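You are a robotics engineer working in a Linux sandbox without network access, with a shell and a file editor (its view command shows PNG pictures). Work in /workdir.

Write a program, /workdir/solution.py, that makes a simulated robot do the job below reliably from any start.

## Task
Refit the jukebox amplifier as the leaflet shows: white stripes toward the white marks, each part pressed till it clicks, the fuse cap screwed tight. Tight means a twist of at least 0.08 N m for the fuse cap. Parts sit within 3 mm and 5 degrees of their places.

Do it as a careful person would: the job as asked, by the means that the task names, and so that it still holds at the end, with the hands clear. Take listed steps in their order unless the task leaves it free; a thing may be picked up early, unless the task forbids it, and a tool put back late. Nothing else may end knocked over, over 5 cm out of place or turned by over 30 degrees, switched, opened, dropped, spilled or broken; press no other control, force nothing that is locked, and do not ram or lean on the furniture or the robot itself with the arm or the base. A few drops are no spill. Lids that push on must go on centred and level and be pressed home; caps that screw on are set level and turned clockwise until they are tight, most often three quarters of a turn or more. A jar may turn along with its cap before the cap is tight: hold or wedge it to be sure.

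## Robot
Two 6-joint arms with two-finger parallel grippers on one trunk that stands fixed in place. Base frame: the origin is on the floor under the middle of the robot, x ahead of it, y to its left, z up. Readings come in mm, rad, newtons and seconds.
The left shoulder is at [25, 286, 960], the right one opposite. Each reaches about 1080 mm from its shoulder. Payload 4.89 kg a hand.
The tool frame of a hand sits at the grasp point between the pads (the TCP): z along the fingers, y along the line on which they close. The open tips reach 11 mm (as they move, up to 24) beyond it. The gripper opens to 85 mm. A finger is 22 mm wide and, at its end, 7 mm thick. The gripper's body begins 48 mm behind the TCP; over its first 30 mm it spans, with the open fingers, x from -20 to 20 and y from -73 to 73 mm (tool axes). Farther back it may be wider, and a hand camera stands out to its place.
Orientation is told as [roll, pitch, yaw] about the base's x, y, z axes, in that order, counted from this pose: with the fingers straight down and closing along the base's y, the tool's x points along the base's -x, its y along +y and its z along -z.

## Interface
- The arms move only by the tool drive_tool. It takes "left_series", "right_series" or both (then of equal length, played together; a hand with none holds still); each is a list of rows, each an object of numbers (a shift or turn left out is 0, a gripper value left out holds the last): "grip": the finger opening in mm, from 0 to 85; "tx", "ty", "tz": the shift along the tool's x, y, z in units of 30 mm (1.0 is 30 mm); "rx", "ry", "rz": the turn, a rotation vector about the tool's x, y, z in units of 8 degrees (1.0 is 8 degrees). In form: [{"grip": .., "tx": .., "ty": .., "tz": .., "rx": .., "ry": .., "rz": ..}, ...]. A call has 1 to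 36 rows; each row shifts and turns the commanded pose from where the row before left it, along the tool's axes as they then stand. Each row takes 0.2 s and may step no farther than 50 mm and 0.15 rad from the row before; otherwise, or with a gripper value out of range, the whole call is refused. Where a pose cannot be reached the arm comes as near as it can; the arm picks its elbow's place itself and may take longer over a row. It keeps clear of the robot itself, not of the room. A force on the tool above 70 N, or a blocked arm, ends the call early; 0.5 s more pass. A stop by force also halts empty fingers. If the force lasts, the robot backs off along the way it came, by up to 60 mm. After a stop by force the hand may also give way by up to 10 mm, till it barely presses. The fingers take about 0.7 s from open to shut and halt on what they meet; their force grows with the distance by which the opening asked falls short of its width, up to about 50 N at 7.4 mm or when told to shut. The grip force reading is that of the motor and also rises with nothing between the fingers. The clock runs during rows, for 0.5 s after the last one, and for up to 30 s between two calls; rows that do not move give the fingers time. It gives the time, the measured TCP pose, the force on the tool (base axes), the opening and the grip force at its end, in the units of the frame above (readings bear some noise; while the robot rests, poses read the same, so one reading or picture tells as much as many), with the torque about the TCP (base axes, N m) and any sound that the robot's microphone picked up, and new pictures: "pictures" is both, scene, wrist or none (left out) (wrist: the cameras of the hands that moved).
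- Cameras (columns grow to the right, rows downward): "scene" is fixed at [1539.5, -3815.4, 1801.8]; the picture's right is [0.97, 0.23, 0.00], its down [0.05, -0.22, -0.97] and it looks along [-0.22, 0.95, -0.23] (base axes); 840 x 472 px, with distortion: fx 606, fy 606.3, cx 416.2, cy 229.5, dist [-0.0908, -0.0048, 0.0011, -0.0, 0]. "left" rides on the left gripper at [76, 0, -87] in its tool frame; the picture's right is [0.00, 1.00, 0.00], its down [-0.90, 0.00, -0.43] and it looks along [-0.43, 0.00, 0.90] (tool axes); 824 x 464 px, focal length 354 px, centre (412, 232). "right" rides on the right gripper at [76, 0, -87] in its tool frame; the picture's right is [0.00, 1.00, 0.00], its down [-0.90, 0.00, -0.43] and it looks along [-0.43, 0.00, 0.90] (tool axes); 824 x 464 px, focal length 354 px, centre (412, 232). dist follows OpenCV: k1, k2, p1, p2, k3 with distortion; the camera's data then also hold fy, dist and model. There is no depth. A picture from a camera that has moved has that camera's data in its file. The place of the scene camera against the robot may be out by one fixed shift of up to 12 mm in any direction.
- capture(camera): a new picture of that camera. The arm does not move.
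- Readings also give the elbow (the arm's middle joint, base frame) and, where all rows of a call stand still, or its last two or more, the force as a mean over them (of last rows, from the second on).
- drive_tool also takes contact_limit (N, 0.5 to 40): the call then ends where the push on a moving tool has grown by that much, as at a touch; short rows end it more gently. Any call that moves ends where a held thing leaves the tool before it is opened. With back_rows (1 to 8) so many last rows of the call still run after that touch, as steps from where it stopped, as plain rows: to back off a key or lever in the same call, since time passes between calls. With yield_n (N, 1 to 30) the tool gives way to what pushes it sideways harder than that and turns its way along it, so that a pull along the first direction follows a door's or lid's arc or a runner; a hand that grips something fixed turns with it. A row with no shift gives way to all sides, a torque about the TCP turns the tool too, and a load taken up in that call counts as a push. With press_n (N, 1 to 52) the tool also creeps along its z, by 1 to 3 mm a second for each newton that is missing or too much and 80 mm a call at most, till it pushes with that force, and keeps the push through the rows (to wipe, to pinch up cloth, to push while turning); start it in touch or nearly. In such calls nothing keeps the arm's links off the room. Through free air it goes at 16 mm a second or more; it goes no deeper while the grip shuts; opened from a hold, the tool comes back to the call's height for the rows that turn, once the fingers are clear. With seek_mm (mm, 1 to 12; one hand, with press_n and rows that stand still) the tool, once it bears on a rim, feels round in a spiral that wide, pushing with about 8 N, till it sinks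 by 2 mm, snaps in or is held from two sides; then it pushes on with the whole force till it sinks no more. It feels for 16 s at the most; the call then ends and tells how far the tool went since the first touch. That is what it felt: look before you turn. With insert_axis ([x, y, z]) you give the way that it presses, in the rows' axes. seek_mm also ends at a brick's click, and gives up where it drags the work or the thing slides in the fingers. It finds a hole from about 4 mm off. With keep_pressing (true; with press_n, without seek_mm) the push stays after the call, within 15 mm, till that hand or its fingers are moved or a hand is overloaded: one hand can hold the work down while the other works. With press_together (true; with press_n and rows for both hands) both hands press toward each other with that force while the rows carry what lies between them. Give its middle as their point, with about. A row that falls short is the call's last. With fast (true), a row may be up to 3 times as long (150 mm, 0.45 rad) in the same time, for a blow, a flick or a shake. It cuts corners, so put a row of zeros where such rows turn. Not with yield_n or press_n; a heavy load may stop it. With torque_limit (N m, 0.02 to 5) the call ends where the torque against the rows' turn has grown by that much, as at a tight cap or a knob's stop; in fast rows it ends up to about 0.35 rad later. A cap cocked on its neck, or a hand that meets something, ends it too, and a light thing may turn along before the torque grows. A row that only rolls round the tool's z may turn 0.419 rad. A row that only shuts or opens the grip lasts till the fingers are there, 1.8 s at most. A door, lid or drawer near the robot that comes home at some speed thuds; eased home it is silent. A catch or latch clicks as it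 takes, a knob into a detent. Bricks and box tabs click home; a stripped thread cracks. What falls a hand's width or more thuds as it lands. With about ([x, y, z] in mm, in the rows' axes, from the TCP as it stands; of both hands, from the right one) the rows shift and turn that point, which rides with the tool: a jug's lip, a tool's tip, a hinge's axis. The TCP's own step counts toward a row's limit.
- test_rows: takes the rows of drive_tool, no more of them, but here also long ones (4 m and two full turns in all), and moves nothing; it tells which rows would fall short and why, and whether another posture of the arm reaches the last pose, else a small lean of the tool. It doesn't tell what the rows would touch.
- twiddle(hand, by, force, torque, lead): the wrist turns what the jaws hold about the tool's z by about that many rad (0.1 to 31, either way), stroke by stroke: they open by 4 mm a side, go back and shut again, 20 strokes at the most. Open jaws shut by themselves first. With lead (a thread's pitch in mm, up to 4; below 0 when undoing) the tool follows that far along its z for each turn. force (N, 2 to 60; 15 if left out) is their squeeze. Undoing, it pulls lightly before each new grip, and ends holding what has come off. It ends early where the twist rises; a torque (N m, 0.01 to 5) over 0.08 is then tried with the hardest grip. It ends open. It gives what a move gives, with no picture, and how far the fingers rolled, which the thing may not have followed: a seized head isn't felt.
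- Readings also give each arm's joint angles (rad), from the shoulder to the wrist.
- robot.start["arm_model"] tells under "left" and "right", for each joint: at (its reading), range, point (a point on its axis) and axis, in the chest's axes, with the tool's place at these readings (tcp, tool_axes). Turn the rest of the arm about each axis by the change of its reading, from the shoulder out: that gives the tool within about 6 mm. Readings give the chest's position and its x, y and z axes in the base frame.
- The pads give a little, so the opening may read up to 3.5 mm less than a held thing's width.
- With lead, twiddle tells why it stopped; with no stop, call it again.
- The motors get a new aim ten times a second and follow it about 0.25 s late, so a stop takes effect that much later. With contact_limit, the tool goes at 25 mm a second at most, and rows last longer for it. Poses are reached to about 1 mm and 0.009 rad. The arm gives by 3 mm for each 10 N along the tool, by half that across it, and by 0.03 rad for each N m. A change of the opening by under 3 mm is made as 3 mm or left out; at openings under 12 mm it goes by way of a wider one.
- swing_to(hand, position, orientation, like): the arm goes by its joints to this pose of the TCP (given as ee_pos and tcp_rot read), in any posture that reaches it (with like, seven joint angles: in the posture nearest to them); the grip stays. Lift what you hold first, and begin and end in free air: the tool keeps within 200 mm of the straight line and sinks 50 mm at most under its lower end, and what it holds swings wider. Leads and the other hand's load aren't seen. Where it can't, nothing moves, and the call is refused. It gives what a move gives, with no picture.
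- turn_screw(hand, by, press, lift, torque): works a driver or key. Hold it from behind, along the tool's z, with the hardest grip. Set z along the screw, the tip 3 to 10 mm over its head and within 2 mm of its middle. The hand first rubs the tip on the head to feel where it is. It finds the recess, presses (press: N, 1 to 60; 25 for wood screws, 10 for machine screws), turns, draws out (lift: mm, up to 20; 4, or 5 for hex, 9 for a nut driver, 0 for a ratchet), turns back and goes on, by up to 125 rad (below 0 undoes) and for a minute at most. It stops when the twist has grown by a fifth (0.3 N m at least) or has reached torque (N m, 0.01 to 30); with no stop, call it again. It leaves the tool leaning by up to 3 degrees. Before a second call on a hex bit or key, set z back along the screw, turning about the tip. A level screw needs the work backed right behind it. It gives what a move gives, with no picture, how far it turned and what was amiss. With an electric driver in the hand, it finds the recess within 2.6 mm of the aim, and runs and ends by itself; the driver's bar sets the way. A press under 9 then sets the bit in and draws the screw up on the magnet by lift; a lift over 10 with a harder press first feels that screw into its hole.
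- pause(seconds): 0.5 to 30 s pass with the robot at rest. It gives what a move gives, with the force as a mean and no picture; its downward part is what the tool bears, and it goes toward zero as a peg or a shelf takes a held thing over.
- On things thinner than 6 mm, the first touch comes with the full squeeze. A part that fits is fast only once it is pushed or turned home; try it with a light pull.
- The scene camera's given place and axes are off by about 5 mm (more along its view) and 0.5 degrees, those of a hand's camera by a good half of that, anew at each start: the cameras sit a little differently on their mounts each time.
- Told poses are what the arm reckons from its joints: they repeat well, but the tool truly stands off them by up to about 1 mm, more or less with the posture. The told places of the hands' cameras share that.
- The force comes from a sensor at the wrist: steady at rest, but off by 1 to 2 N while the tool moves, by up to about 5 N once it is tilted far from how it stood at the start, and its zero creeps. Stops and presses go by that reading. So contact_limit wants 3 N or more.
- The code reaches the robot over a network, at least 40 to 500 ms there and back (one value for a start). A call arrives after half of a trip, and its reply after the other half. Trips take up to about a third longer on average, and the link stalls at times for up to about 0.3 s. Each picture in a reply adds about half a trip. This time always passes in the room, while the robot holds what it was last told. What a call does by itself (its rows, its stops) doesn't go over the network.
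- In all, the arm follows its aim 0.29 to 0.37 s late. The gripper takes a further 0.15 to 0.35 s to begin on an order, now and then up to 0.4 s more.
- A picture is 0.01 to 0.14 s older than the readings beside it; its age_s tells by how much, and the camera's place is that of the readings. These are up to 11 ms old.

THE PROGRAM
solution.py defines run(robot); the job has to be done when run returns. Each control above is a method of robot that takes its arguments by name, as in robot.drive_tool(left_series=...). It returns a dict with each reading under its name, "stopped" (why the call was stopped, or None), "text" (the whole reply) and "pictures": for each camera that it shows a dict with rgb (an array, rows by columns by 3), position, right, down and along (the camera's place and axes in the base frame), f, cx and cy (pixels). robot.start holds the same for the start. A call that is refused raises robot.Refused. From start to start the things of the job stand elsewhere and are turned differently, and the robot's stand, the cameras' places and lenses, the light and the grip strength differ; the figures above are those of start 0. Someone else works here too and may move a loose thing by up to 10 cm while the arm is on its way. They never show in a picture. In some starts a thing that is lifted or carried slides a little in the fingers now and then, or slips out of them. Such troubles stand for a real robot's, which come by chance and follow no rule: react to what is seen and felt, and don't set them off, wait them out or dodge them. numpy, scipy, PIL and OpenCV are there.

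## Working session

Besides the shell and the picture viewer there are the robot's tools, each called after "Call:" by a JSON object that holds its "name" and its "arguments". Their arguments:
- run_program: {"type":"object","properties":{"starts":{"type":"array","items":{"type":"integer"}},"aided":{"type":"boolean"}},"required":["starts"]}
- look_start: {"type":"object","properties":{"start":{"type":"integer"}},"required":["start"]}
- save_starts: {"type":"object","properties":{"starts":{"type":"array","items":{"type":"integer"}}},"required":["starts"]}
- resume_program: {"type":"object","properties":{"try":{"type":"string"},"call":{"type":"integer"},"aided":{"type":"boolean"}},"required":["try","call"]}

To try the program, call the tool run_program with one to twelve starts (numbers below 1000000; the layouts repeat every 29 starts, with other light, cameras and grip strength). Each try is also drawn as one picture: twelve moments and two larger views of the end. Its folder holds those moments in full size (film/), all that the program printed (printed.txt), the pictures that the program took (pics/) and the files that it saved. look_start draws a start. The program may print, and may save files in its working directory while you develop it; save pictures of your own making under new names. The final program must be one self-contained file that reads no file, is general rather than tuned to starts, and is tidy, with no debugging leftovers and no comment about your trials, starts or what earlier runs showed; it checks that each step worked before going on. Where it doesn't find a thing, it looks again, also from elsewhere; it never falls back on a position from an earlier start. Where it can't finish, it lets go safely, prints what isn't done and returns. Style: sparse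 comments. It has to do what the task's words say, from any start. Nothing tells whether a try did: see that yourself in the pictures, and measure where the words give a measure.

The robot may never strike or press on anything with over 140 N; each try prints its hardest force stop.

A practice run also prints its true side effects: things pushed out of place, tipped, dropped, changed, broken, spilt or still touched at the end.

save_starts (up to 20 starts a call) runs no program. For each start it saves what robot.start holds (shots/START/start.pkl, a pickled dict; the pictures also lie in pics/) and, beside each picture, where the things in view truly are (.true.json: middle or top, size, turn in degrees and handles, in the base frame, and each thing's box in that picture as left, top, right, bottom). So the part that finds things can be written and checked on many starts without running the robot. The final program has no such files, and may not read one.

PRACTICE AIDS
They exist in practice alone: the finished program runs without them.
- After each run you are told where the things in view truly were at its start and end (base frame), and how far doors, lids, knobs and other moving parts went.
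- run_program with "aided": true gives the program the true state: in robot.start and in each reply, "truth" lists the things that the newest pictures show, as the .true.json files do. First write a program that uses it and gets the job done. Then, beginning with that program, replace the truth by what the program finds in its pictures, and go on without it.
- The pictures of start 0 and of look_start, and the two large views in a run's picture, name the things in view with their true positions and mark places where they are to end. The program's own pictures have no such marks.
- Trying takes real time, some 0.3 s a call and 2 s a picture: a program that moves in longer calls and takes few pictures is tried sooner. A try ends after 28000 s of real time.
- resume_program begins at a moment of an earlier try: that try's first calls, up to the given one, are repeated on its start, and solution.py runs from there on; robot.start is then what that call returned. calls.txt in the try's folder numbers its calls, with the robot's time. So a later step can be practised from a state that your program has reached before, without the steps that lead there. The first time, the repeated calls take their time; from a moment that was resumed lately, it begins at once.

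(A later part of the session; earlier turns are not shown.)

```bash
cd /workdir && cat build.sh && wc -l src/*.py && cat src/a_geometry.py
```

```text
cd /workdir; if [ "$1" = dev ]; then cat src/[a-x]*_*.py > solution.py; else cat src/[a-w]*_*.py > solution.py; fi; python -m py_compile solution.py && wc -l solution.py
   167 src/a_geometry.py
   190 src/b_model.py
   178 src/c_view.py
    68 src/d1_chassis.py
   126 src/d2_outline.py
   239 src/d3_scene.py
    91 src/d4_held.py
   196 src/e_motion.py
   300 src/f_plans.py
   356 src/g_job.py
    17 src/x_a_state.py
   110 src/x_dev.py
  2038 total
"""Refits the jukebox amplifier with both arms, seeing through the hand cameras."""
import itertools
from dataclasses import dataclass
from functools import cache, cached_property

import cv2
import numpy as np
from scipy import ndimage
from scipy.optimize import least_squares
from scipy.sparse.csgraph import dijkstra
from scipy.spatial.transform import Rotation

# ---------------------------------------------------------------- geometry (mm, rad)

UP = np.array([0.0, 0.0, 1.0])
DEG = np.pi / 180
inv, norm = np.linalg.inv, np.linalg.norm


def unit(v):
    v = np.asarray(v, float)
    return v / np.maximum(norm(v, axis=-1, keepdims=True), 1e-12)


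def frame(position=(0, 0, 0), axes=np.eye(3)):
    position, axes = np.asarray(position, float), np.asarray(axes)
    pose = np.zeros(np.broadcast_shapes(position.shape[:-1], axes.shape[:-2]) + (4, 4))
    pose[..., :3, :3], pose[..., :3, 3], pose[..., 3, 3] = axes, position, 1
    return pose


def vector(x, y, z):
    return np.stack(np.broadcast_arrays(x, y, z), -1).astype(float)


def shift(x=0, y=0, z=0):
    return frame(vector(x, y, z))


def turn(x=0, y=0, z=0):
    v = vector(x, y, z)
    return frame(axes=Rotation.from_rotvec(v.reshape(-1, 3)).as_matrix().reshape(v.shape + (3,)))


def nudge(six):
    return shift(*six[:3]) @ turn(*six[3:])


def apply(pose, points):
    moved = np.asarray(points) @ np.swapaxes(pose[..., :3, :3], -1, -2)
    return moved + (pose[..., None, :3, 3] if pose.ndim > 2 else pose[:3, 3])


def angle_of(pose):
    return np.arccos(np.clip((np.trace(pose[..., :3, :3], axis1=-2, axis2=-1) - 1) / 2, -1, 1))


def wrap(angle):
    return (angle + np.pi) % (2 * np.pi) - np.pi


def combos(*axes):
    """Every combination of the given values, one array an axis."""
    return [a.ravel() for a in np.meshgrid(*axes, indexing='ij')]


def circle(n):
    return np.arange(n) * 2 * np.pi / n - np.pi


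def between(a, b, step):
    rv = Rotation.from_matrix((inv(a) @ b)[:3, :3]).as_rotvec()
    n = int(np.ceil(max(norm(b[:3, 3] - a[:3, 3]) / step, norm(rv) / 0.12, 1)))
    t = np.arange(1, n + 1)[:, None] / n
    return frame(a[:3, 3] + (b[:3, 3] - a[:3, 3]) * t, (a @ turn(*(rv * t).T))[:, :3, :3])


class Failed(Exception):
    """A step did not work."""


# ---------------------------------------------------------------- the arms

DOWN = turn(y=np.pi)
EYE = frame((76, 0, -87), unit([[0, 1, 0], [-0.9026, 0, -0.4305], [-0.4305, 0, 0.9026]]).T)
UPPER_ARM, FOREARM, SIDE, WRIST, HAND = 425, 392, 134, 100, 242
JOINTS_LOW = np.array([-2.9, -1.2, 0.16, -1.05, 0.35, -3.0])
JOINTS_HIGH = np.array([2.9, 1.85, 2.7, 4.6, 2.79, 3.0])


def tip(opening):
    """How far the fingertips reach beyond the TCP."""
    return np.sqrt(57.15 ** 2 - (opening / 2 - 5.3) ** 2) - 32.4


@cache
def hand_balls(opening):
    """Spheres (x, y, z, radius) that cover a hand, in its tool frame."""
    t, h = tip(opening), opening / 2

    def row(a, b, radius, n):
        return [(*p, radius) for p in np.linspace(a, b, n)]

    finger = [(x, h + y, t, 0) for x in (-11, 11) for y in (0, 7.5)]
    for x in (-7.3, 0, 7.3):
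        finger += row((x, h + 3.75, t - 3.75), (x, h + 3.75, t - 31), 3.75, 5)
    for x in (-6.5, 6.5):
        finger += row((x, h + 7.6, t - 39), (x, h + 16, t - 45), 8, 2)
        finger += row((x, h + 25.6, t - 51), (x, 55 + h / 5, t - 88 - h / 4), 8, 5)
    for x in (-11.5, 11.5):
        finger += row((x, h + 7.6, t - 45), (x, 13, -77), 8.5, 5)
    finger += [(0, 44, -80, 13)]
    body = row((0, -18, -88), (0, 18, -88), 24, 3) + row((0, 0, -112), (0, 0, -190), 40, 4)
    body += row((84, -8, -100), (84, 8, -100), 22, 2) + row((45, 0, -128), (68, 0, -116), 12, 2)
    body += [(-52, 0, z, 20) for z in (-92, -112)]
    return np.array(finger + [(x, -y, z, r) for x, y, z, r in finger] + [(*p, r + 3) for *p, r in body])


class Chain:
    """Kinematics of one arm with its elbow up."""

    def __init__(self, side, base):
        self.side, self.base = side, np.asarray(base, float)

    def forward(self, q):
        """The tool poses, and spheres along the wrist and the links."""
        s, a = self.side, [q[..., i, None] for i in range(6)]
        out = np.cos(a[0]) * [1, 0, 0] - s * np.sin(a[0]) * [0, 1, 0]
        across = -s * np.cross(UP, out)

        def ray(angle):
            return np.sin(angle) * out + np.cos(angle) * UP

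        elbow = self.base + UPPER_ARM * ray(a[1])
        wrist = elbow + FOREARM * ray(a[1] + a[2])
        pitch = a[1] + a[2] - a[3] + np.pi / 2
        w = ray(pitch)
        z = np.sin(a[4]) * ray(pitch + np.pi / 2) + np.cos(a[4]) * across
        x = -np.cos(a[5]) * w + s * np.sin(a[5]) * np.cross(z, w)
        bend = wrist + SIDE * across
        knuckle = bend + WRIST * w
        links = [elbow + (wrist - elbow) * t for t in np.linspace(0, 1, 7)]
        links += [wrist + 65 * across, bend, bend - 25 * w, bend + 50 * w, knuckle, knuckle - 25 * z]
        links += [self.base + (elbow - self.base) * t + 138 * across for t in np.linspace(0, 1, 6)]
        links += [self.base + 0 * across, self.base - 90 * UP + 0 * across]
        links = np.stack(links, -2)
        tool = frame(knuckle + HAND * z, np.stack([x, np.cross(z, x), z], -1))
        return tool, np.concatenate([links, np.full(links.shape[:-1] + (1,), 56)], -1)

    def joints(self, tool):
        """The joint angles for tool poses, NaN where these are out of reach."""
        s, x, z = self.side, tool[..., :3, 0], tool[..., :3, 2]
        p = tool[..., :3, 3] - HAND * z - self.base
        with np.errstate(invalid='ignore', divide='ignore'):
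            swing = np.arctan2(p[..., 1], p[..., 0]) + s * np.arcsin(SIDE / norm(p[..., :2], axis=-1))
            out = vector(np.cos(swing), np.sin(swing), 0)
            lean = np.arccos(-s * (z * np.cross(UP, out)).sum(-1))
            pitch = wrap(np.arctan2(-z[..., 2], (z * out).sum(-1)) - np.pi / 2) + np.pi / 2
            w = np.sin(pitch)[..., None] * out + np.cos(pitch)[..., None] * UP
            roll = np.arctan2(s * (x * np.cross(z, w)).sum(-1), -(x * w).sum(-1))
            far, high = (p * out).sum(-1) - WRIST * np.sin(pitch), p[..., 2] - WRIST * np.cos(pitch)
            elbow = np.arccos((far ** 2 + high ** 2 - UPPER_ARM ** 2 - FOREARM ** 2) / (2 * UPPER_ARM * FOREARM))
            lift = np.arctan2(far, high) - np.arctan2(FOREARM * np.sin(elbow), UPPER_ARM + FOREARM * np.cos(elbow))
            q = np.stack([-s * swing, lift, elbow, lift + elbow - pitch + np.pi / 2, lean, roll], -1)
            return np.where(((q > JOINTS_LOW) & (q < JOINTS_HIGH)).all(-1, keepdims=True), q, np.nan)
```

```bash
cd /workdir && cat src/b_model.py && cat src/e_motion.py
```

```text
# ---------------------------------------------------------------- the parts and the chassis

@dataclass(frozen=True)
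class Kind:
    """A solid of revolution. Its frame has z from foot to top, and x toward the stripe if it has one."""
    name: str
    profile: tuple      # (z, radius) from the foot up
    zones: tuple        # (z up to which it goes, material)
    split: float        # z that parts the hand at its foot from the hand at its top
    rings: tuple = ()   # (z, radius) of further circles that show
    dark: tuple = ()    # (z, radius) of a circle that is darker than its like at the other end
    flat: bool = False  # stands on its foot
    keyed: bool = False

    @property
    def length(self):
        return self.profile[-1][0]

    @property
    def girth(self):
        return max(r for _, r in self.profile)

    @property
    def pins(self):
        end, material = self.zones[0]
        return end if material == 'pins' else 0

    def zone(self, z):
        return np.searchsorted([end for end, _ in self.zones[:-1]], z)

    def radius(self, z):
        return np.interp(z, *np.transpose(self.profile))

    def width(self, low, high):
        return 2 * self.radius(np.linspace(low, high, 30)).max()

    @cached_property
    def drums(self):
        """The (z from, z to, radius) of cylinders that hold it."""
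        cuts = [0] + [end for end, _ in self.zones]
        return [(low, high, self.width(low + 0.01, high - 0.01) / 2) for low, high in zip(cuts, cuts[1:])]

    def balls(self):
        z = np.linspace(0, self.length, int(self.length / 4) + 1)
        r = np.minimum(self.radius(z), np.minimum(z, self.length - z) + 0.3 * self.radius(z))
        return np.column_stack([0 * z, 0 * z, z, r])


OCTAL = ((0, 9.5), (10, 9.5), (10, 16), (28, 16))
BULB = Kind('pilot bulb', ((0, 3), (7, 3), (7, 5), (22, 5), (26, 3)), ((7, 'brass'), (26, 'cream')), 14)
FUSE = Kind('fuse', ((0, 3), (32, 3)), ((32, 'steel'),), 21, rings=((6, 3), (26, 3)))
KNOB = Kind('volume knob', ((0, 15), (20, 15)), ((20, 'cream'),), 3, flat=True)
COVER = Kind('lamp cover', ((0, 11), (30, 11), (35, 9), (37, 4)), ((37, 'red'),), 15)
FUSE_CAP = Kind('fuse cap', ((0, 12.5), (25, 12.5)), ((25, 'black'),), 10, flat=True)
SMALL = Kind('small valve', ((0, 6.4), (7, 6.4), (7, 10.3), (44.5, 10.3), (50.3, 6), (52, 1)),
             ((7, 'pins'), (52, 'glass')), 26, rings=((15.5, 7.9), (39, 7.9), (44.5, 10.2)), dark=(38, 5))
SHIELD = Kind('valve shield', ((0, 13.75), (58.5, 13.75), (60, 12.25)), ((60, 'metal'),), 30,
              rings=((0, 12.1), (58.5, 13.75), (60, 4.9)), dark=(0, 8.5))
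CAPACITOR = Kind('capacitor', OCTAL + ((28, 17), (76.5, 17), (78, 15.5)),
                 ((10, 'pins'), (28, 'black'), (78, 'blue')), 48, rings=((78, 14),), keyed=True)
OUTPUT = Kind('output valve', OCTAL + ((28, 15), (77, 15), (85, 11.5), (88, 3)),
              ((10, 'pins'), (28, 'black'), (88, 'glass')), 54, keyed=True)
TALL = Kind('tall valve', OCTAL + ((28, 15), (65, 21), (72, 21), (88, 14), (98, 13.7), (104, 8), (106, 2)),
            ((10, 'pins'), (28, 'brown'), (106, 'glass')), 56, keyed=True)
BASE = Kind('base', OCTAL, ((10, 'pins'), (28, 'black')), 0)


@dataclass(frozen=True)
class Seat:
    """A place in the chassis frame: x along it, y to its back, z up from the table."""
    kind: Kind
    x: float
    y: float
    z: float        # of the part's foot when it is home
    mouth: float    # the highest that the foot can touch anything

    def pose(self):
        return shift(self.x, self.y, self.z) @ turn(z=-90 * DEG)


SMALL_SOCKETS = ((-120, -64), (-65, -64), (-10, -64))
OCTAL_SOCKETS = ((0, 68), (-35, 0), (35, 0), (-105, 0))
JOB = ([Seat(BULB, 52, -66, 56, 64), Seat(FUSE, 112, -6, 54, 74),
        Seat(KNOB, 115, -64, 58, 72), Seat(COVER, 52, -66, 55, 82), Seat(FUSE_CAP, 112, -6, 66, 86)]
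       + [Seat(SMALL, x, y, 55.1, 62.1) for x, y in SMALL_SOCKETS]
       + [Seat(SHIELD, x, y, 55, 107) for x, y in SMALL_SOCKETS]
       + [Seat(kind, x, y, 56.2, 66.2) for kind, (x, y) in zip((CAPACITOR, OUTPUT, OUTPUT, TALL), OCTAL_SOCKETS)])
KINDS = list(dict.fromkeys(seat.kind for seat in JOB))
USUAL_TABLE, DECK, BLOCK_TOP = 730, 50, 18

# The valve block's holes: x, y, radius, and the height of the foot of a part that stands in it.
BLOCK_HOLES = {OUTPUT: ((-69, 61, 10.5, 8), (-65, -5, 10.5, 8)), TALL: ((0, 61, 10.5, 8),),
               CAPACITOR: ((69, 60, 10.5, 8),), SMALL: ((4, -4, 7, 11), (60, -4, 7, 11), (60, -60, 7, 11)),
               BULB: ((2, -62, 3.7, 11),), FUSE: ((-55, -62, 3.7, 4),)}

# Log brightness against the table, red and blue against green; then how far each may stray.
MATERIALS = {'glass': ((-0.8, 0, 0), (0.5, 0.12, 0.12)), 'pins': ((-0.5, 0, 0), (0.7, 0.12, 0.12)),
             'metal': ((0.1, 0, 0), (0.55, 0.08, 0.08)), 'black': ((-1.6, 0, 0), (1.0, 0.15, 0.15)),
             'blue': ((-0.45, -0.55, 0.55), (0.7, 0.3, 0.3)), 'brown': ((-1, 0.5, -0.25), (0.6, 0.25, 0.2)),
             'red': ((-0.9, 1.5, 0.05), (0.7, 0.7, 0.25)), 'cream': ((0.3, 0.02, -0.15), (0.5, 0.1, 0.18)),
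             'brass': ((-0.3, 0.12, -0.4), (0.6, 0.2, 0.35)), 'steel': ((-0.3, 0.05, -0.1), (0.9, 0.2, 0.3))}


@dataclass(eq=False)
class Part:
    kind: Kind
    pose: np.ndarray
    sunk: float = 0     # how deep it stands in a hole
    stripe_seen: bool = False

    @property
    def centre(self):
        return apply(self.pose, [0, 0, self.kind.length / 2])

    @property
    def upright(self):
        return self.pose[2, 2] > 0.8

    @property
    def lies(self):
        return bool(abs(self.pose[2, 2]) < 0.8)

    def turned_over(self):
        return self.pose @ shift(z=self.kind.length) @ turn(y=np.pi)

    def balls(self):
        return placed(self.pose, self.kind.balls())

    def solids(self):
        return [Solid(self.pose @ shift(z=(low + high) / 2), (radius, radius, (high - low) / 2), True)
                for low, high, radius in self.kind.drums]


@dataclass
class Solid:
    """A box, or a cylinder along z."""
    pose: np.ndarray
    half: tuple
    round: bool = False

    def points(self):
        return apply(self.pose, vector(*combos(*[np.linspace(-h, h, 5) for h in self.half])))


def solids_of(parts):
    return [solid for part in parts for solid in part.solids()]


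def chassis_solids(pose):
    posts = ([(x, y, 18.5, 66.2) for x, y in OCTAL_SOCKETS] + [(x, y, 12, 62.1) for x, y in SMALL_SOCKETS]
             + [(52, -66, 8, 64), (115, -64, 3, 72), (112, -6, 10, 64), (112, -6, 7.3, 74)])
    return ([Solid(pose @ shift(z=DECK / 2), (150, 95, DECK / 2))]
            + [Solid(pose @ shift(x, 60, 57), (35, 25, 57)) for x in (-105, 105)]
            + [Solid(pose @ shift(x, y, top / 2), (r, r, top / 2), True) for x, y, r, top in posts])


def leaflet_solids(pose):
    return [Solid(pose @ shift(0, side * 48, 132) @ turn(x=side * 20 * DEG), (218, 5, 145)) for side in (-1, 1)]


def placed(pose, balls):
    centres = apply(pose, balls[:, :3])
    return np.concatenate([centres, np.broadcast_to(balls[:, 3:], centres.shape[:-1] + (1,))], -1)


def gap_to_solids(balls, solids, far=40.0):
    """The least gap, up to far, of each set of spheres (..., n, 4) to the solids."""
    flat = balls.reshape(-1, 4)
    gaps = np.full(len(flat), float(far))
    low, high = (flat[:, :3] - flat[:, 3:]).min(0), (flat[:, :3] + flat[:, 3:]).max(0)
    for solid in solids:
        middle, extent = solid.pose[:3, 3], np.abs(solid.pose[:3, :3]) @ solid.half + far
        if (middle - extent > high).any() or (middle + extent < low).any():
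            continue
        p = np.abs((flat[:, :3] - middle) @ solid.pose[:3, :3])
        near = np.flatnonzero((p - solid.half).max(1) - flat[:, 3] < far)
        p = p[near]
        d = np.column_stack([norm(p[:, :2], axis=1), p[:, 2]]) - solid.half[1:] if solid.round else p - solid.half
        distance = norm(np.maximum(d, 0), axis=1) + np.minimum(d.max(1), 0)
        gaps[near] = np.minimum(gaps[near], distance - flat[near, 3])
    return gaps.reshape(balls.shape[:-1]).min(-1)


def gap_to_balls(balls, others):
    """The least gap of each set of spheres (..., n, 4) to other spheres."""
    a, b = balls[..., :3], others[..., :3]
    square = (a * a).sum(-1)[..., None] + (b * b).sum(-1)[..., None, :] - 2 * a @ np.swapaxes(b, -1, -2)
    return (np.sqrt(np.maximum(square, 0)) - balls[..., 3:] - others[..., None, :, 3]).min((-1, -2))


# ---------------------------------------------------------------- moving

MARGIN = 12
TRUNK = [Solid(shift(-40, 0, 750), (170, 250, 750)), Solid(shift(0, 0, 900), (150, 510, 120))]


class Arm:
    def __init__(self, name, start):
        self.name = name
        side = 1 if name == 'left' else -1
        self.chain = Chain(side, np.add(start['chest position'], start['arm_model'][name]['point'][0]))
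        self.mount, self.cast = np.zeros(6), colour_cast(start['pictures'][name]['rgb'])
        self.load, self.held_width, self.parked = None, 0, False
        self.read(start)
        self.aim = self.measured

    def read(self, reply):
        def value(key):
            return np.asarray(reply[f'{self.name}_{key}'], float)

        self.measured = frame(value('ee_pos'), Rotation.from_euler('xyz', value('tcp_rot')).as_matrix()) @ DOWN
        self.q = np.delete(value('joint angles'), 2)
        self.opening, self.force, self.torque = float(value('width')), value('force'), value('torque')

    def balls(self, q, opening=None, loaded=True):
        tool, links = self.chain.forward(q)
        own = hand_balls(min(round(self.opening if opening is None else opening), 85))
        if self.load and loaded:
            own = np.vstack([own, self.load.balls()])
        return np.concatenate([placed(tool, own), links], -2)

    def reaches(self, paths):
        """Joint angles along paths (n, k, 4, 4), and which paths the arm can follow."""
        q = self.chain.joints(paths)
        return q, np.isfinite(q).all((1, 2)) & (np.abs(np.diff(q, axis=1)) < 0.7).all((1, 2))


class Mover:
    """Plans and makes moves that keep clear of the scene."""

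    def __init__(self, robot, scene):
        self.robot, self.scene = robot, scene
        self.arms = [Arm(name, robot.start) for name in ('left', 'right')]
        self.random = np.random.default_rng(0)
        self.clicks = 0

    def other(self, arm):
        return self.arms[arm is self.arms[0]]

    def gaps(self, balls, ignore=(), squeeze=0, floor=0):
        """How far spheres are from all but the arms; loose things count as smaller by squeeze, the table as lower by floor."""
        return np.min([gap_to_solids(balls, self.scene.furniture()), gap_to_solids(balls[..., :-2, :], TRUNK),
                       (balls[..., 2] - balls[..., 3]).min(-1) - self.scene.table + floor,
                       self.scene.loose_gaps(balls, ignore) + squeeze], axis=0)

    def gaps_on_way(self, arm, q):
        balls, other = arm.balls(q), self.other(arm)
        return np.minimum(self.gaps(balls), gap_to_balls(balls, other.balls(other.q)))

    def sweep(self, arm, a, b):
        """Joint angles from a to b, in steps that a row can take."""
        t = np.linspace(0, 1, 41)
        poses = arm.chain.forward(a + (b - a) * t[:, None])[0]
        steps = inv(poses[:-1]) @ poses[1:]
        length = np.r_[0, np.cumsum(np.maximum(norm(steps[:, :3, 3], axis=1) / 42, angle_of(steps) / 0.13) + 1e-6)]
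        t = np.interp(np.linspace(0, length[-1], int(length[-1]) + 2), length, t)
        return a + (b - a) * t[1:, None]

    def route(self, arm, goal):
        """Joint waypoints to the goal, or None."""
        start = arm.q
        ends = self.gaps_on_way(arm, np.array([start, goal]))
        places = arm.chain.forward(np.array([start, goal]))[0]
        if not ends[1] > -1:
            return None

        def clear(a, b):
            q = np.linspace(a, b, 3 * len(self.sweep(arm, a, b)) + 1)
            away = norm(arm.chain.forward(q)[0][:, None, :3, 3] - places[:, :3, 3], axis=-1)
            return (self.gaps_on_way(arm, q) >= np.minimum(MARGIN, (ends - 1 + 0.1 * away).min(1))).all()

        if clear(start, goal):
            return [goal]
        lifts = [shift(z=z) @ shift(*-back * unit((p[:3, 3] - arm.chain.base) * [1, 1, 0])) @ p
                 for p in places for z, back in ((60, 0), (130, 30), (220, 100), (300, 200))]
        nodes = [q for q in arm.chain.joints(np.array(lifts)) if np.isfinite(q[0])]
        for spread in (0.0, 0.3, 0.6):
            mix = self.random.random((14, 1))
            extra = start * mix + goal * (1 - mix) + spread * self.random.normal(size=(14, 6))
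            extra[:, 1] -= self.random.uniform(0.1, 0.6, 14)
            nodes += list(np.clip(extra, JOINTS_LOW, JOINTS_HIGH))
            nodes = [q for q, gap in zip(nodes, self.gaps_on_way(arm, np.array(nodes))) if gap > MARGIN]
            path = shortest_path([start, goal] + nodes, clear)
            if path:
                return path
        return None

    def take(self, reply):
        for arm in self.arms:
            arm.read(reply)
        self.clicks += any(word in str(reply.get('heard')) for word in ('snap', 'click'))
        return reply

    def drive(self, arm, rows, **options):
        """Plays rows, and tells whether they ran to their end."""
        for k in range(0, len(rows), 36):
            try:
                reply = self.robot.drive_tool(**{arm.name + '_series': rows[k:k + 36]}, **options)
            except self.robot.Refused as refusal:
                arm.aim = arm.measured
                raise Failed(refusal) from refusal
            stopped = self.take(reply)['stopped']
            if stopped:
                arm.aim = arm.measured
                break
        if arm.load and arm.opening < arm.held_width - 5:
            arm.load = None
            raise Failed('the part slipped out')
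        return not stopped

    def follow(self, arm, poses, **options):
        steps = inv(np.concatenate([arm.aim[None], poses[:-1]])) @ poses
        turns = Rotation.from_matrix(steps[:, :3, :3]).as_rotvec() / (8 * DEG)
        rows = [dict(zip(('tx', 'ty', 'tz', 'rx', 'ry', 'rz'), map(float, [*step[:3, 3] / 30, *rv])))
                for step, rv in zip(steps, turns)]
        arm.aim = poses[-1]
        return self.drive(arm, rows, **options)

    def straight(self, arm, pose, step=20, **options):
        return self.follow(arm, np.concatenate([between(arm.aim, pose, step), [pose]]), **options)

    def go(self, arm, pose):
        """Moves through free air, sending the other arm aside if that has nothing to do there."""
        goal, other = arm.chain.joints(pose), self.other(arm)
        way = self.route(arm, goal)
        if not way and not other.load and not other.parked:
            self.park(other)
            way = self.route(arm, goal)
        if not way:
            raise Failed(f'no clear way for the {arm.name} arm')
        legs = [self.sweep(arm, a, b) for a, b in zip([arm.q] + way, way)]
        arm.parked = False
        self.settle(arm)
        done = self.follow(arm, arm.chain.forward(np.vstack([np.vstack([leg, leg[-1]]) for leg in legs]))[0])
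        if self.settle(arm) or not done:
            if norm(arm.measured[:3, 3] - pose[:3, 3]) > 15:
                raise Failed(f'the {arm.name} arm was held up')
            self.straight(arm, pose)

    def settle(self, arm):
        """In free air the hand is where it was sent: mends the reckoning of that, and tells whether it had to."""
        for _ in range(2):
            if norm(arm.measured[:3, 3] - arm.aim[:3, 3]) < 1.8 and angle_of(inv(arm.aim) @ arm.measured) < 0.02:
                return False
            self.drive(arm, [{}] * 2)
        arm.aim = arm.measured
        return True

    def park(self, arm):
        if not arm.parked:
            arm.parked = True
            self.go(arm, shift(400, arm.chain.side * 560, self.scene.table + 380) @ DOWN)
            arm.parked = True

    def grip(self, arm, opening):
        self.drive(arm, [{'grip': float(np.clip(opening, 0, 85))}])

    def picture(self, arm):
        return self.view(arm, self.robot.capture(camera=arm.name)['pictures'][arm.name])

    def view(self, arm, picture):
        return View(picture, arm, self.arms)


def shortest_path(nodes, clear):
    """The way from the first node to the second, testing only those legs that a shortest way uses."""
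    nodes = np.array(nodes)
    cost = norm((nodes[:, None] - nodes) * [3, 3, 2, 1, 1, 0.5], axis=-1) + 0.5
    cost[0, 1] = cost[1, 0] = np.inf
    tested = set()
    while True:
        before = dijkstra(cost, indices=0, return_predecessors=True)[1]
        path = [1]
        while path[0] > 0:
            path.insert(0, before[path[0]])
        if path[0] < 0:
            return None
        for a, b in zip(path, path[1:]):
            if (a, b) not in tested and not clear(nodes[a], nodes[b]):
                cost[a, b] = cost[b, a] = np.inf
                break
            tested.add((a, b))
        else:
            return list(nodes[path[1:]])
```

```bash
cd /workdir && cat src/f_plans.py
```

```text
# ---------------------------------------------------------------- planning grasps and poses

BACK_OFF = 55   # from where a hand comes straight at a part
LIFT = 35
PLAY = 16       # by how much the fingers open beyond a part's width


@dataclass
class Grasps:
    """Ways to hold a part."""
    pose: np.ndarray    # of the tool, in the part's frame
    width: np.ndarray
    cost: np.ndarray

    def __len__(self):
        return len(self.cost)

    def __getitem__(self, index):
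        return Grasps(self.pose[index], self.width[index], self.cost[index])

    def __add__(self, other):
        return Grasps(*(np.concatenate(pair) for pair in zip(vars(self).values(), vars(other).values())))

    def rolled(self, angles, costs=0):
        i, k = combos(np.arange(len(self)), np.arange(len(angles)))
        return Grasps(turn(z=angles)[k] @ self.pose[i], self.width[i], self.cost[i] + (costs + 0 * angles)[k])

    def hands(self, play, back=0, place=np.eye(4)):
        """The spheres of the hands round a part at a place, opened by play and drawn back."""
        own = np.array([hand_balls(min(round(width + play), 85)) for width in self.width])
        return np.concatenate([apply(place @ self.pose @ shift(z=-back), own[..., :3]), own[..., 3:]], -1)


@cache
def grasps(kind, end, pitches):
    """Grasps from a part's +x side. At pitch 0 the hand comes from the given end, and those that keep to it cost least."""
    pitch, s, dip = (a[:, None] for a in combos(np.radians(pitches), np.arange(-12, kind.length + 13), (2, 4, 7, 11)))
    slant = pitch if end == 'top' else np.pi - pitch
    sin, cos, z = np.sin(slant), np.cos(slant), np.arange(0.25, kind.length, 0.5)
    beyond = (dip - 11 * np.abs(cos)) / np.maximum(sin, 0.01)
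    behind = (z - s) * cos + beyond
    on_pad = np.minimum(11 - np.abs((z - s) * sin), np.minimum(behind, 37 - behind))
    width = 2 * (kind.radius(z) * (on_pad > -1.5)).max(1, keepdims=True)
    contact = ((on_pad > 0) & (2 * kind.radius(z) > np.maximum(width - 0.6, 1.4 * kind.girth))).sum(1) / 2
    pitch, s, dip, slant, beyond, width = (a[:, 0] for a in (pitch, s, dip, slant, beyond, width))
    pose = shift(z=s) @ turn(y=np.pi + slant) @ shift(z=beyond - tip(width))

    corners = apply(pose, vector(np.array([-11, 11]), 0, tip(width)[:, None]))[..., 2] - kind.split
    spare = corners.min(1) if end == 'top' else -corners.max(1)
    cost = np.maximum(12 - contact, 0) / 6 + np.interp(dip, (2, 4, 11), (1.6, 0.6, 0)) + np.abs(spare - 1.5) / 20 + np.clip(1 - spare, 0, 8) / 2
    cost += np.interp(pitch / DEG, (0, 16, 45, 70, 90, 135), (0, 3, 0.2, 0, 0.2, 4))
    found = Grasps(pose, width, cost)[(contact >= 3.5) & (np.abs(beyond) < 16)]
    found = found[gap_to_balls(found.hands(0)[:, -14:], kind.balls()) > 2]
    return found + Grasps(found.pose @ turn(z=np.pi), found.width, found.cost)


def top_grasps(kind):
    sets = [grasps(kind, 'top', (pitch,)) for pitch in (0, 8, 16)]
    best = [found[found.cost < found.cost.min() + 0.8] for found in sets]
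    return best[0][:len(best[0]) // 2] + best[1] + best[2]


def end_to_end(kind):
    """Grasps of a short part by its two ends, from its +x side."""
    lean, aside, dip, roll = combos(np.arange(-45, 46, 9) * DEG, np.arange(-8, 9, 2), (0, 2, 4, 8), (0, np.pi))
    pose = (shift(y=aside, z=kind.length / 2) @ turn(z=lean) @ turn(y=-np.pi / 2) @ turn(z=np.pi / 2 + roll)
            @ shift(z=dip - tip(min(kind.length, 85))))
    found = Grasps(pose, 0 * lean + kind.length, 8 + np.abs(aside) / 6 + np.abs(lean) - np.minimum(dip, 4) / 3)
    return found[found.width < 72]


def fingertips(tools, opening):
    """The corners of the fingers' ends."""
    x, side, thick = combos((-11, 0, 11), (-1, 1), (0, 7.5))
    opening = np.minimum(opening, 85)[..., None]
    return apply(tools, vector(x, side * (opening / 2 + thick), tip(opening)))


def lowest_tip(tools, opening):
    return fingertips(tools, opening)[..., 2].min(-1)


def cheapest(costs, test, limit=3000):
    """Yields the indices that pass a test, the cheapest first."""
    order = np.argsort(costs, kind='stable')[:min(np.isfinite(costs).sum(), limit)]
    for k in range(0, len(order), 50):
        yield from order[k:k + 50][test(order[k:k + 50])]


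def strain(q):
    """A cost for postures near the arm's limits."""
    return (np.maximum(0.4 - np.minimum(q - JOINTS_LOW, JOINTS_HIGH - q), 0) * [2, 2, 1, 2, 2, 1]).sum(-1)


class Planner(Mover):
    """Chooses where to look from, and how and where to hold things."""

    def travel(self, arm, q):
        return 0.1 * norm((q - arm.q) * [2, 2, 2, 1, 1, 0.5], axis=-1) + strain(q)

    def lookout(self, arm, target, along, distance, roll):
        """The cost and the tool pose of the view that comes nearest to the one asked."""
        tilt, azimuth, rolls, far = combos(np.arange(1, 62, 10) * DEG, circle(12), circle(16), (1, 1.15, 1.4))
        ray = vector(np.sin(tilt) * np.cos(azimuth), np.sin(tilt) * np.sin(azimuth), -np.cos(tilt))
        poses = aimed(target, ray, distance * far, rolls)
        q = arm.chain.joints(poses)
        cost = 3 * norm(ray - unit(along), axis=1) + 2 * (far - 1) + self.travel(arm, q)
        if roll is not None:
            cost += np.abs(wrap(rolls - roll))

        def good(i):
            seen = self.scene.grid is None or self.scene.in_sight((poses[i] @ EYE)[:, :3, 3], target)
            return seen & (self.gaps(arm.balls(q[i], 85)) > 20)

        return next(((cost[i], poses[i]) for i in cheapest(cost, good)), (np.inf, None))

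    def seating_paths(self, arm, seat, tools):
        """Joint angles over a seat and at it, and whether the arm gets there."""
        return arm.reaches(shift(z=np.array([seat.mouth - seat.z + 15, 0, -12])) @ tools[:, None])

    def seatable(self, arm, seat, any_roll=True):
        """The grasps from which an arm can fit a part."""
        base, rolls = top_grasps(seat.kind), circle(24)
        if seat.kind is FUSE_CAP:
            base = base[base.pose[:, 2, 2] < -0.999]
        found, home = base.rolled(rolls), self.scene.chassis @ seat.pose()
        q, good = self.seating_paths(arm, seat, home @ found.pose)
        good &= (q[:, 0, 2] > JOINTS_LOW[2] + 0.1) & (np.abs(q[:, 0, 5]) < JOINTS_HIGH[5] - 0.2)
        if good.any():
            links = arm.chain.forward(q[good, 1])[1]
            good[good] = self.gaps(np.concatenate([found[good].hands(8, 0, home), links], 1)) > 1.4
        return base[good.reshape(len(base), -1).any(1)].rolled(rolls) if any_roll else found[good]

    def seating(self, arm, seat):
        """The tool pose that has the arm's load at home, or None."""
        yaws = circle(72)[[36]] if arm.load.stripe_seen else circle(72)
        tools = self.scene.chassis @ seat.pose() @ turn(z=yaws) @ inv(arm.load.pose)
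        q, good = self.seating_paths(arm, seat, tools)
        good &= tools[:, 2, 2] < -np.cos((4 if seat.kind is FUSE_CAP else 22) * DEG)
        if not good.any():
            return None
        gaps = self.gaps(arm.balls(q[good, 1], arm.held_width + 8, loaded=False))
        cost = self.travel(arm, q[good, 0]) - np.minimum(gaps, 12) / 8
        return tools[good][np.argmin(cost + 100 * (gaps < -0.5))] if gaps.max() > -0.5 else None

    def plan_pick(self, part, seatable):
        """The cost, the arm, the grasp and the fingers' play for picking up a part, or None."""
        options = []
        for arm in self.arms:
            if part.upright:
                found = seatable[arm] + top_grasps(part.kind).rolled(circle(24), 4)
            else:
                end = 'foot' if len(seatable[self.other(arm)]) else 'top'
                up, leans = np.arctan2(part.pose[2, 1], part.pose[2, 0]), np.arange(-40, 41, 5) * DEG
                found = grasps(part.kind, end, (45, 60, 75, 90, 105, 120, 135)).rolled(up + leans, 2 * np.abs(leans))
                found += end_to_end(part.kind).rolled(np.array([up]))
                found.cost += 2 * (end == 'top')
            options += [(cost, arm, *rest) for cost, *rest in self.picks(arm, part, found)]
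        return min(options, key=lambda option: option[0], default=None)

    def picks(self, arm, part, found):
        """Yields the best of some grasps for wide fingers, for narrow ones, and for ones that push loose things aside."""
        found = found[lowest_tip(part.pose @ found.pose, found.width) > self.scene.table + 0.4]
        tools = (part.pose @ found.pose)[:, None]
        q, good = arm.reaches(np.concatenate([tools @ shift(z=np.array([-BACK_OFF, -15, 0])), shift(z=LIFT) @ tools], 1))
        if not good.any():
            return
        found, q = found[good], q[good, :3]
        costs = found.cost + self.travel(arm, q[:, 0])
        for play, margin, squeeze, extra in ((PLAY, 2, 0, 0), (8, 1.5, 0, 1), (5, 1, 0, 2), (5, 1, 3.5, 4)):
            def clear(i):
                hands = np.stack([found[i].hands(play, back, part.pose) for back in (BACK_OFF, 15, 0)], 1)
                balls = np.concatenate([hands, arm.chain.forward(q[i])[1]], 2)
                return (self.gaps(balls, [part], squeeze, margin) > margin).all(1)

            tips = fingertips(part.pose @ found.pose, found.width + play)
            room = self.gaps(np.pad(tips, ((0, 0), (0, 0), (0, 1))), [part], squeeze, margin) > margin
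            for i in itertools.islice(cheapest(np.where(room, costs, np.inf), clear), 1):
                yield costs[i] + extra, found[i], play
                if costs[i] < costs.min() + 1:
                    return

    def plan_drag(self, part):
        """The arm, the pose of its shut fingertips on a lying part, and a pull that gives the part more room."""
        scene, kind, balls = self.scene, part.kind, part.balls()
        along = unit(part.pose[:3, 2] * [1, 1, 0])
        place = frame(part.centre + kind.radius(kind.length / 2) * UP, np.column_stack([along, np.cross(UP, along), UP]))
        pulls = vector(*combos((-50, -30, 0, 30, 50), (-16, 0, 16)), 0) @ place[:3, :3].T
        free = (scene.bare | scene.covered(part.solids(), 8)) & ~scene.covered(scene.furniture(), 0)
        way = balls[:, :3] + pulls[:, None, None] * np.array([0, 0.5, 1])[:, None, None]
        room = sample(scene.distance_from(~free), scene.grid.cells(way)) - balls[:, 3]
        far = np.min([norm((part.centre + pulls - arm.chain.base)[:, :2], axis=1) for arm in self.arms], axis=0)
        cost = np.maximum(far - 880, 0) / 8 - np.minimum(room[:, 2], 25).mean(1) + 100 * (norm(pulls, axis=1) < 1)
        cost += 3 * np.maximum(np.minimum(room[0, 0].min(), 0) - room.min((1, 2)), 0)

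        lean, pitch, yaw, aside = combos(np.arange(-40, 41, 10) * DEG, np.arange(-45, 46, 15) * DEG, circle(4), (0, -3, 3))
        tools = turn(x=lean) @ turn(y=pitch) @ turn(z=yaw) @ DOWN
        tips = fingertips(tools, np.zeros(1))
        low = tips[..., 2:] < tips[..., 2:].min(1, keepdims=True) + 0.5
        flat = (lean == 0) & (pitch == 0)
        tools = place @ shift(y=aside * flat) @ frame(-(tips * low).sum(1) / low.sum(1)) @ tools
        for pull in pulls[np.argsort(cost)[:4]]:
            for arm in self.arms:
                q, good = arm.reaches(frame([LIFT * UP, 0 * UP, pull, pull + LIFT * UP]) @ tools[:, None])
                tilt = np.where(good, np.abs(lean) + np.abs(pitch) + np.abs(aside) / 10, np.inf)
                for i in cheapest(tilt, lambda i: (self.gaps(arm.balls(q[i], 0), [part]) > 1).all(1)):
                    return arm, tools[i], pull
        raise Failed('the part cannot be reached')

    def spots(self, count, low, high):
        """Random poses over the table, and costs that favour those low over its bare middle."""
        scene = self.scene
        inland = scene.distance_from(~scene.top)
        rows, columns = np.nonzero(inland > 30)
        k = self.random.integers(len(rows), size=count)
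        cell, height = (rows[k], columns[k]), self.random.uniform(low, high, count)
        cost = height / 150 + np.maximum(120 - inland[cell], 0) / 80 + 1.0 * scene.covered(scene.furniture(), 30)[cell]
        axes = Rotation.from_quat(self.random.normal(size=(count, 4))).as_matrix()
        return frame(scene.grid.point(*cell) + height[:, None] * UP, axes), cost

    def room_between(self, giver, wanted):
        """The least gap between the hands while the other one takes the giver's load by each grasp."""
        held = Grasps(inv(giver.load.pose)[None], np.array([giver.held_width]), np.zeros(1))
        pairs = [(wanted.hands(*way), held.hands(0)[0]) for way in ((PLAY, 15), (PLAY, 0), (0, 0))]
        pairs += [(wanted.hands(0), held.hands(10, back)[0]) for back in (0, 15)]
        return np.min([gap_to_balls(*pair) for pair in pairs], axis=0)

    def plan_hand_over(self, giver, wanted):
        """The giver's tool pose and the grasp by which the other hand takes its load, or None."""
        taker, held = self.other(giver), inv(giver.load.pose)
        crosswise = 0.3 * np.abs(wanted.pose[:, :3, 1] @ held[:3, 1])
        roomy = list(itertools.islice(cheapest(wanted.cost + crosswise, lambda i: self.room_between(giver, wanted[i]) > 2), 60))
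        if not roomy:
            return None
        roomy = wanted[np.array(roomy)]
        roomy.cost -= np.minimum(self.room_between(giver, roomy), 8) / 8
        poses, cost = self.spots(40000, 50, 320)
        poses, grasp = poses @ shift(z=-giver.load.kind.length / 2), roomy[self.random.integers(len(roomy), size=len(cost))]
        keep = (np.maximum((poses @ held)[:, 2, 2], (poses @ grasp.pose)[:, 2, 2]) < 0.2)
        poses, grasp, cost = poses[keep], grasp[keep], cost[keep]
        way = shift(z=np.array([0, -BACK_OFF]))
        qg, good_giver = giver.reaches((poses @ held)[:, None] @ way)
        qt, good_taker = taker.reaches((poses @ grasp.pose)[:, None] @ way)
        cost = np.where(good_giver & good_taker, cost + grasp.cost + self.travel(giver, qg[:, 0]) + strain(qt[:, 0]), np.inf)

        def clear(i):
            a, b = giver.balls(qg[i]), taker.balls(qt[i], roomy.width.max() + PLAY)
            apart = np.minimum(gap_to_balls(a[..., -15:, :], b), gap_to_balls(b[..., -15:, :], a))
            return (np.min([self.gaps(a), self.gaps(b), apart], axis=0) > 18).all(1)

        return next(((poses[i] @ held, grasp[i]) for i in cheapest(cost, clear)), None)

    def plan_showing(self, holder):
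        """Poses for the holder and for the other hand, whose camera sees the load as the holder rolls it."""
        viewer = self.other(holder)
        poses, cost = self.spots(4000, 120, 330)
        q = holder.chain.joints(poses)
        q[:, 5] = 0 * q[:, 5] + holder.q[5]
        spun = np.repeat(q[:, None], 10, 1)
        spun[..., 5] = circle(10)
        cost = np.where(poses[:, 2, 2] < 0.1, cost + 3 * self.travel(holder, q), np.inf)
        azimuth, rise, roll = combos(circle(12), (5 * DEG, 20 * DEG), circle(12))
        for i in itertools.islice(cheapest(cost, lambda i: (self.gaps(holder.balls(spun[i])) > 15).all(1)), 30):
            tool, swept = holder.chain.forward(q[i])[0], holder.balls(spun[i]).reshape(-1, 4)
            ray = -vector(np.cos(azimuth) * np.cos(rise), np.sin(azimuth) * np.cos(rise), np.sin(rise)) @ tool[:3, :3].T
            target = apply(tool @ holder.load.pose, [0, 0, 0.4 * holder.load.kind.length])
            views = aimed(target, ray, 155, roll)
            qv = viewer.chain.joints(views)

            def clear(k):
                balls = viewer.balls(qv[k], 85)
                return np.minimum(self.gaps(balls), gap_to_balls(balls, swept)) > 14

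            for k in cheapest(np.where(ray[:, 2] < -0.5, ray[:, 2] + self.travel(viewer, qv), np.inf), clear):
                return tool, views[k]
        raise Failed('no place to look the part over')

    def plan_put_down(self, arm):
        """The tool pose that rests the load on bare table, in both arms' reach if it can be."""
        scene, load = self.scene, arm.load
        poses, cost = self.spots(30000, 0, 0)
        room = sample(scene.distance_from(~scene.bare), scene.grid.cells(poses[:, :3, 3])) - load.kind.length / 2
        far = np.max([norm((poses[:, :3, 3] - a.chain.base)[:, :2], axis=1) for a in self.arms], axis=0)
        yaw, roll = self.random.uniform(-np.pi, np.pi, (2, len(cost)))
        off = self.random.choice([0, 0, 0, 0, -1, 1], len(cost)) * self.random.uniform(0, 1.2, len(cost))
        pitch = off + (0 if load.kind.flat else np.pi / 2)
        poses = frame(poses[:, :3, 3]) @ turn(z=yaw) @ turn(y=pitch) @ turn(z=roll) @ shift(z=-load.kind.length / 2)
        z, r = np.transpose(load.kind.profile)
        lowest = (poses[:, 2, 3, None] + z * np.cos(pitch)[:, None] - r * np.abs(np.sin(pitch))[:, None]).min(1)
        tools = shift(z=scene.table - lowest) @ poses @ inv(load.pose)
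        drop = np.maximum(scene.table + 1 - lowest_tip(tools, np.array([arm.held_width])), 0)
        tools = shift(z=drop) @ tools
        q, good = arm.reaches(np.stack([shift(z=LIFT) @ tools, tools, tools @ shift(z=-BACK_OFF)], 1))
        cost += np.maximum(far - 800, 0) / 50 + np.maximum(50 - room, 0) / 20 + 8 * np.abs(off) + drop / 2 + 2 * tools[:, 2, 2]
        cost = np.where(good & (room > 5) & (tools[:, 2, 2] < -0.6), cost + self.travel(arm, q[:, 0]), np.inf)

        def clear(i):
            return (self.gaps(arm.balls(q[i], min(arm.held_width + 12, 85), loaded=False), floor=2) > 2).all(1)

        return next((tools[i] for i in cheapest(cost, clear)), None)
```

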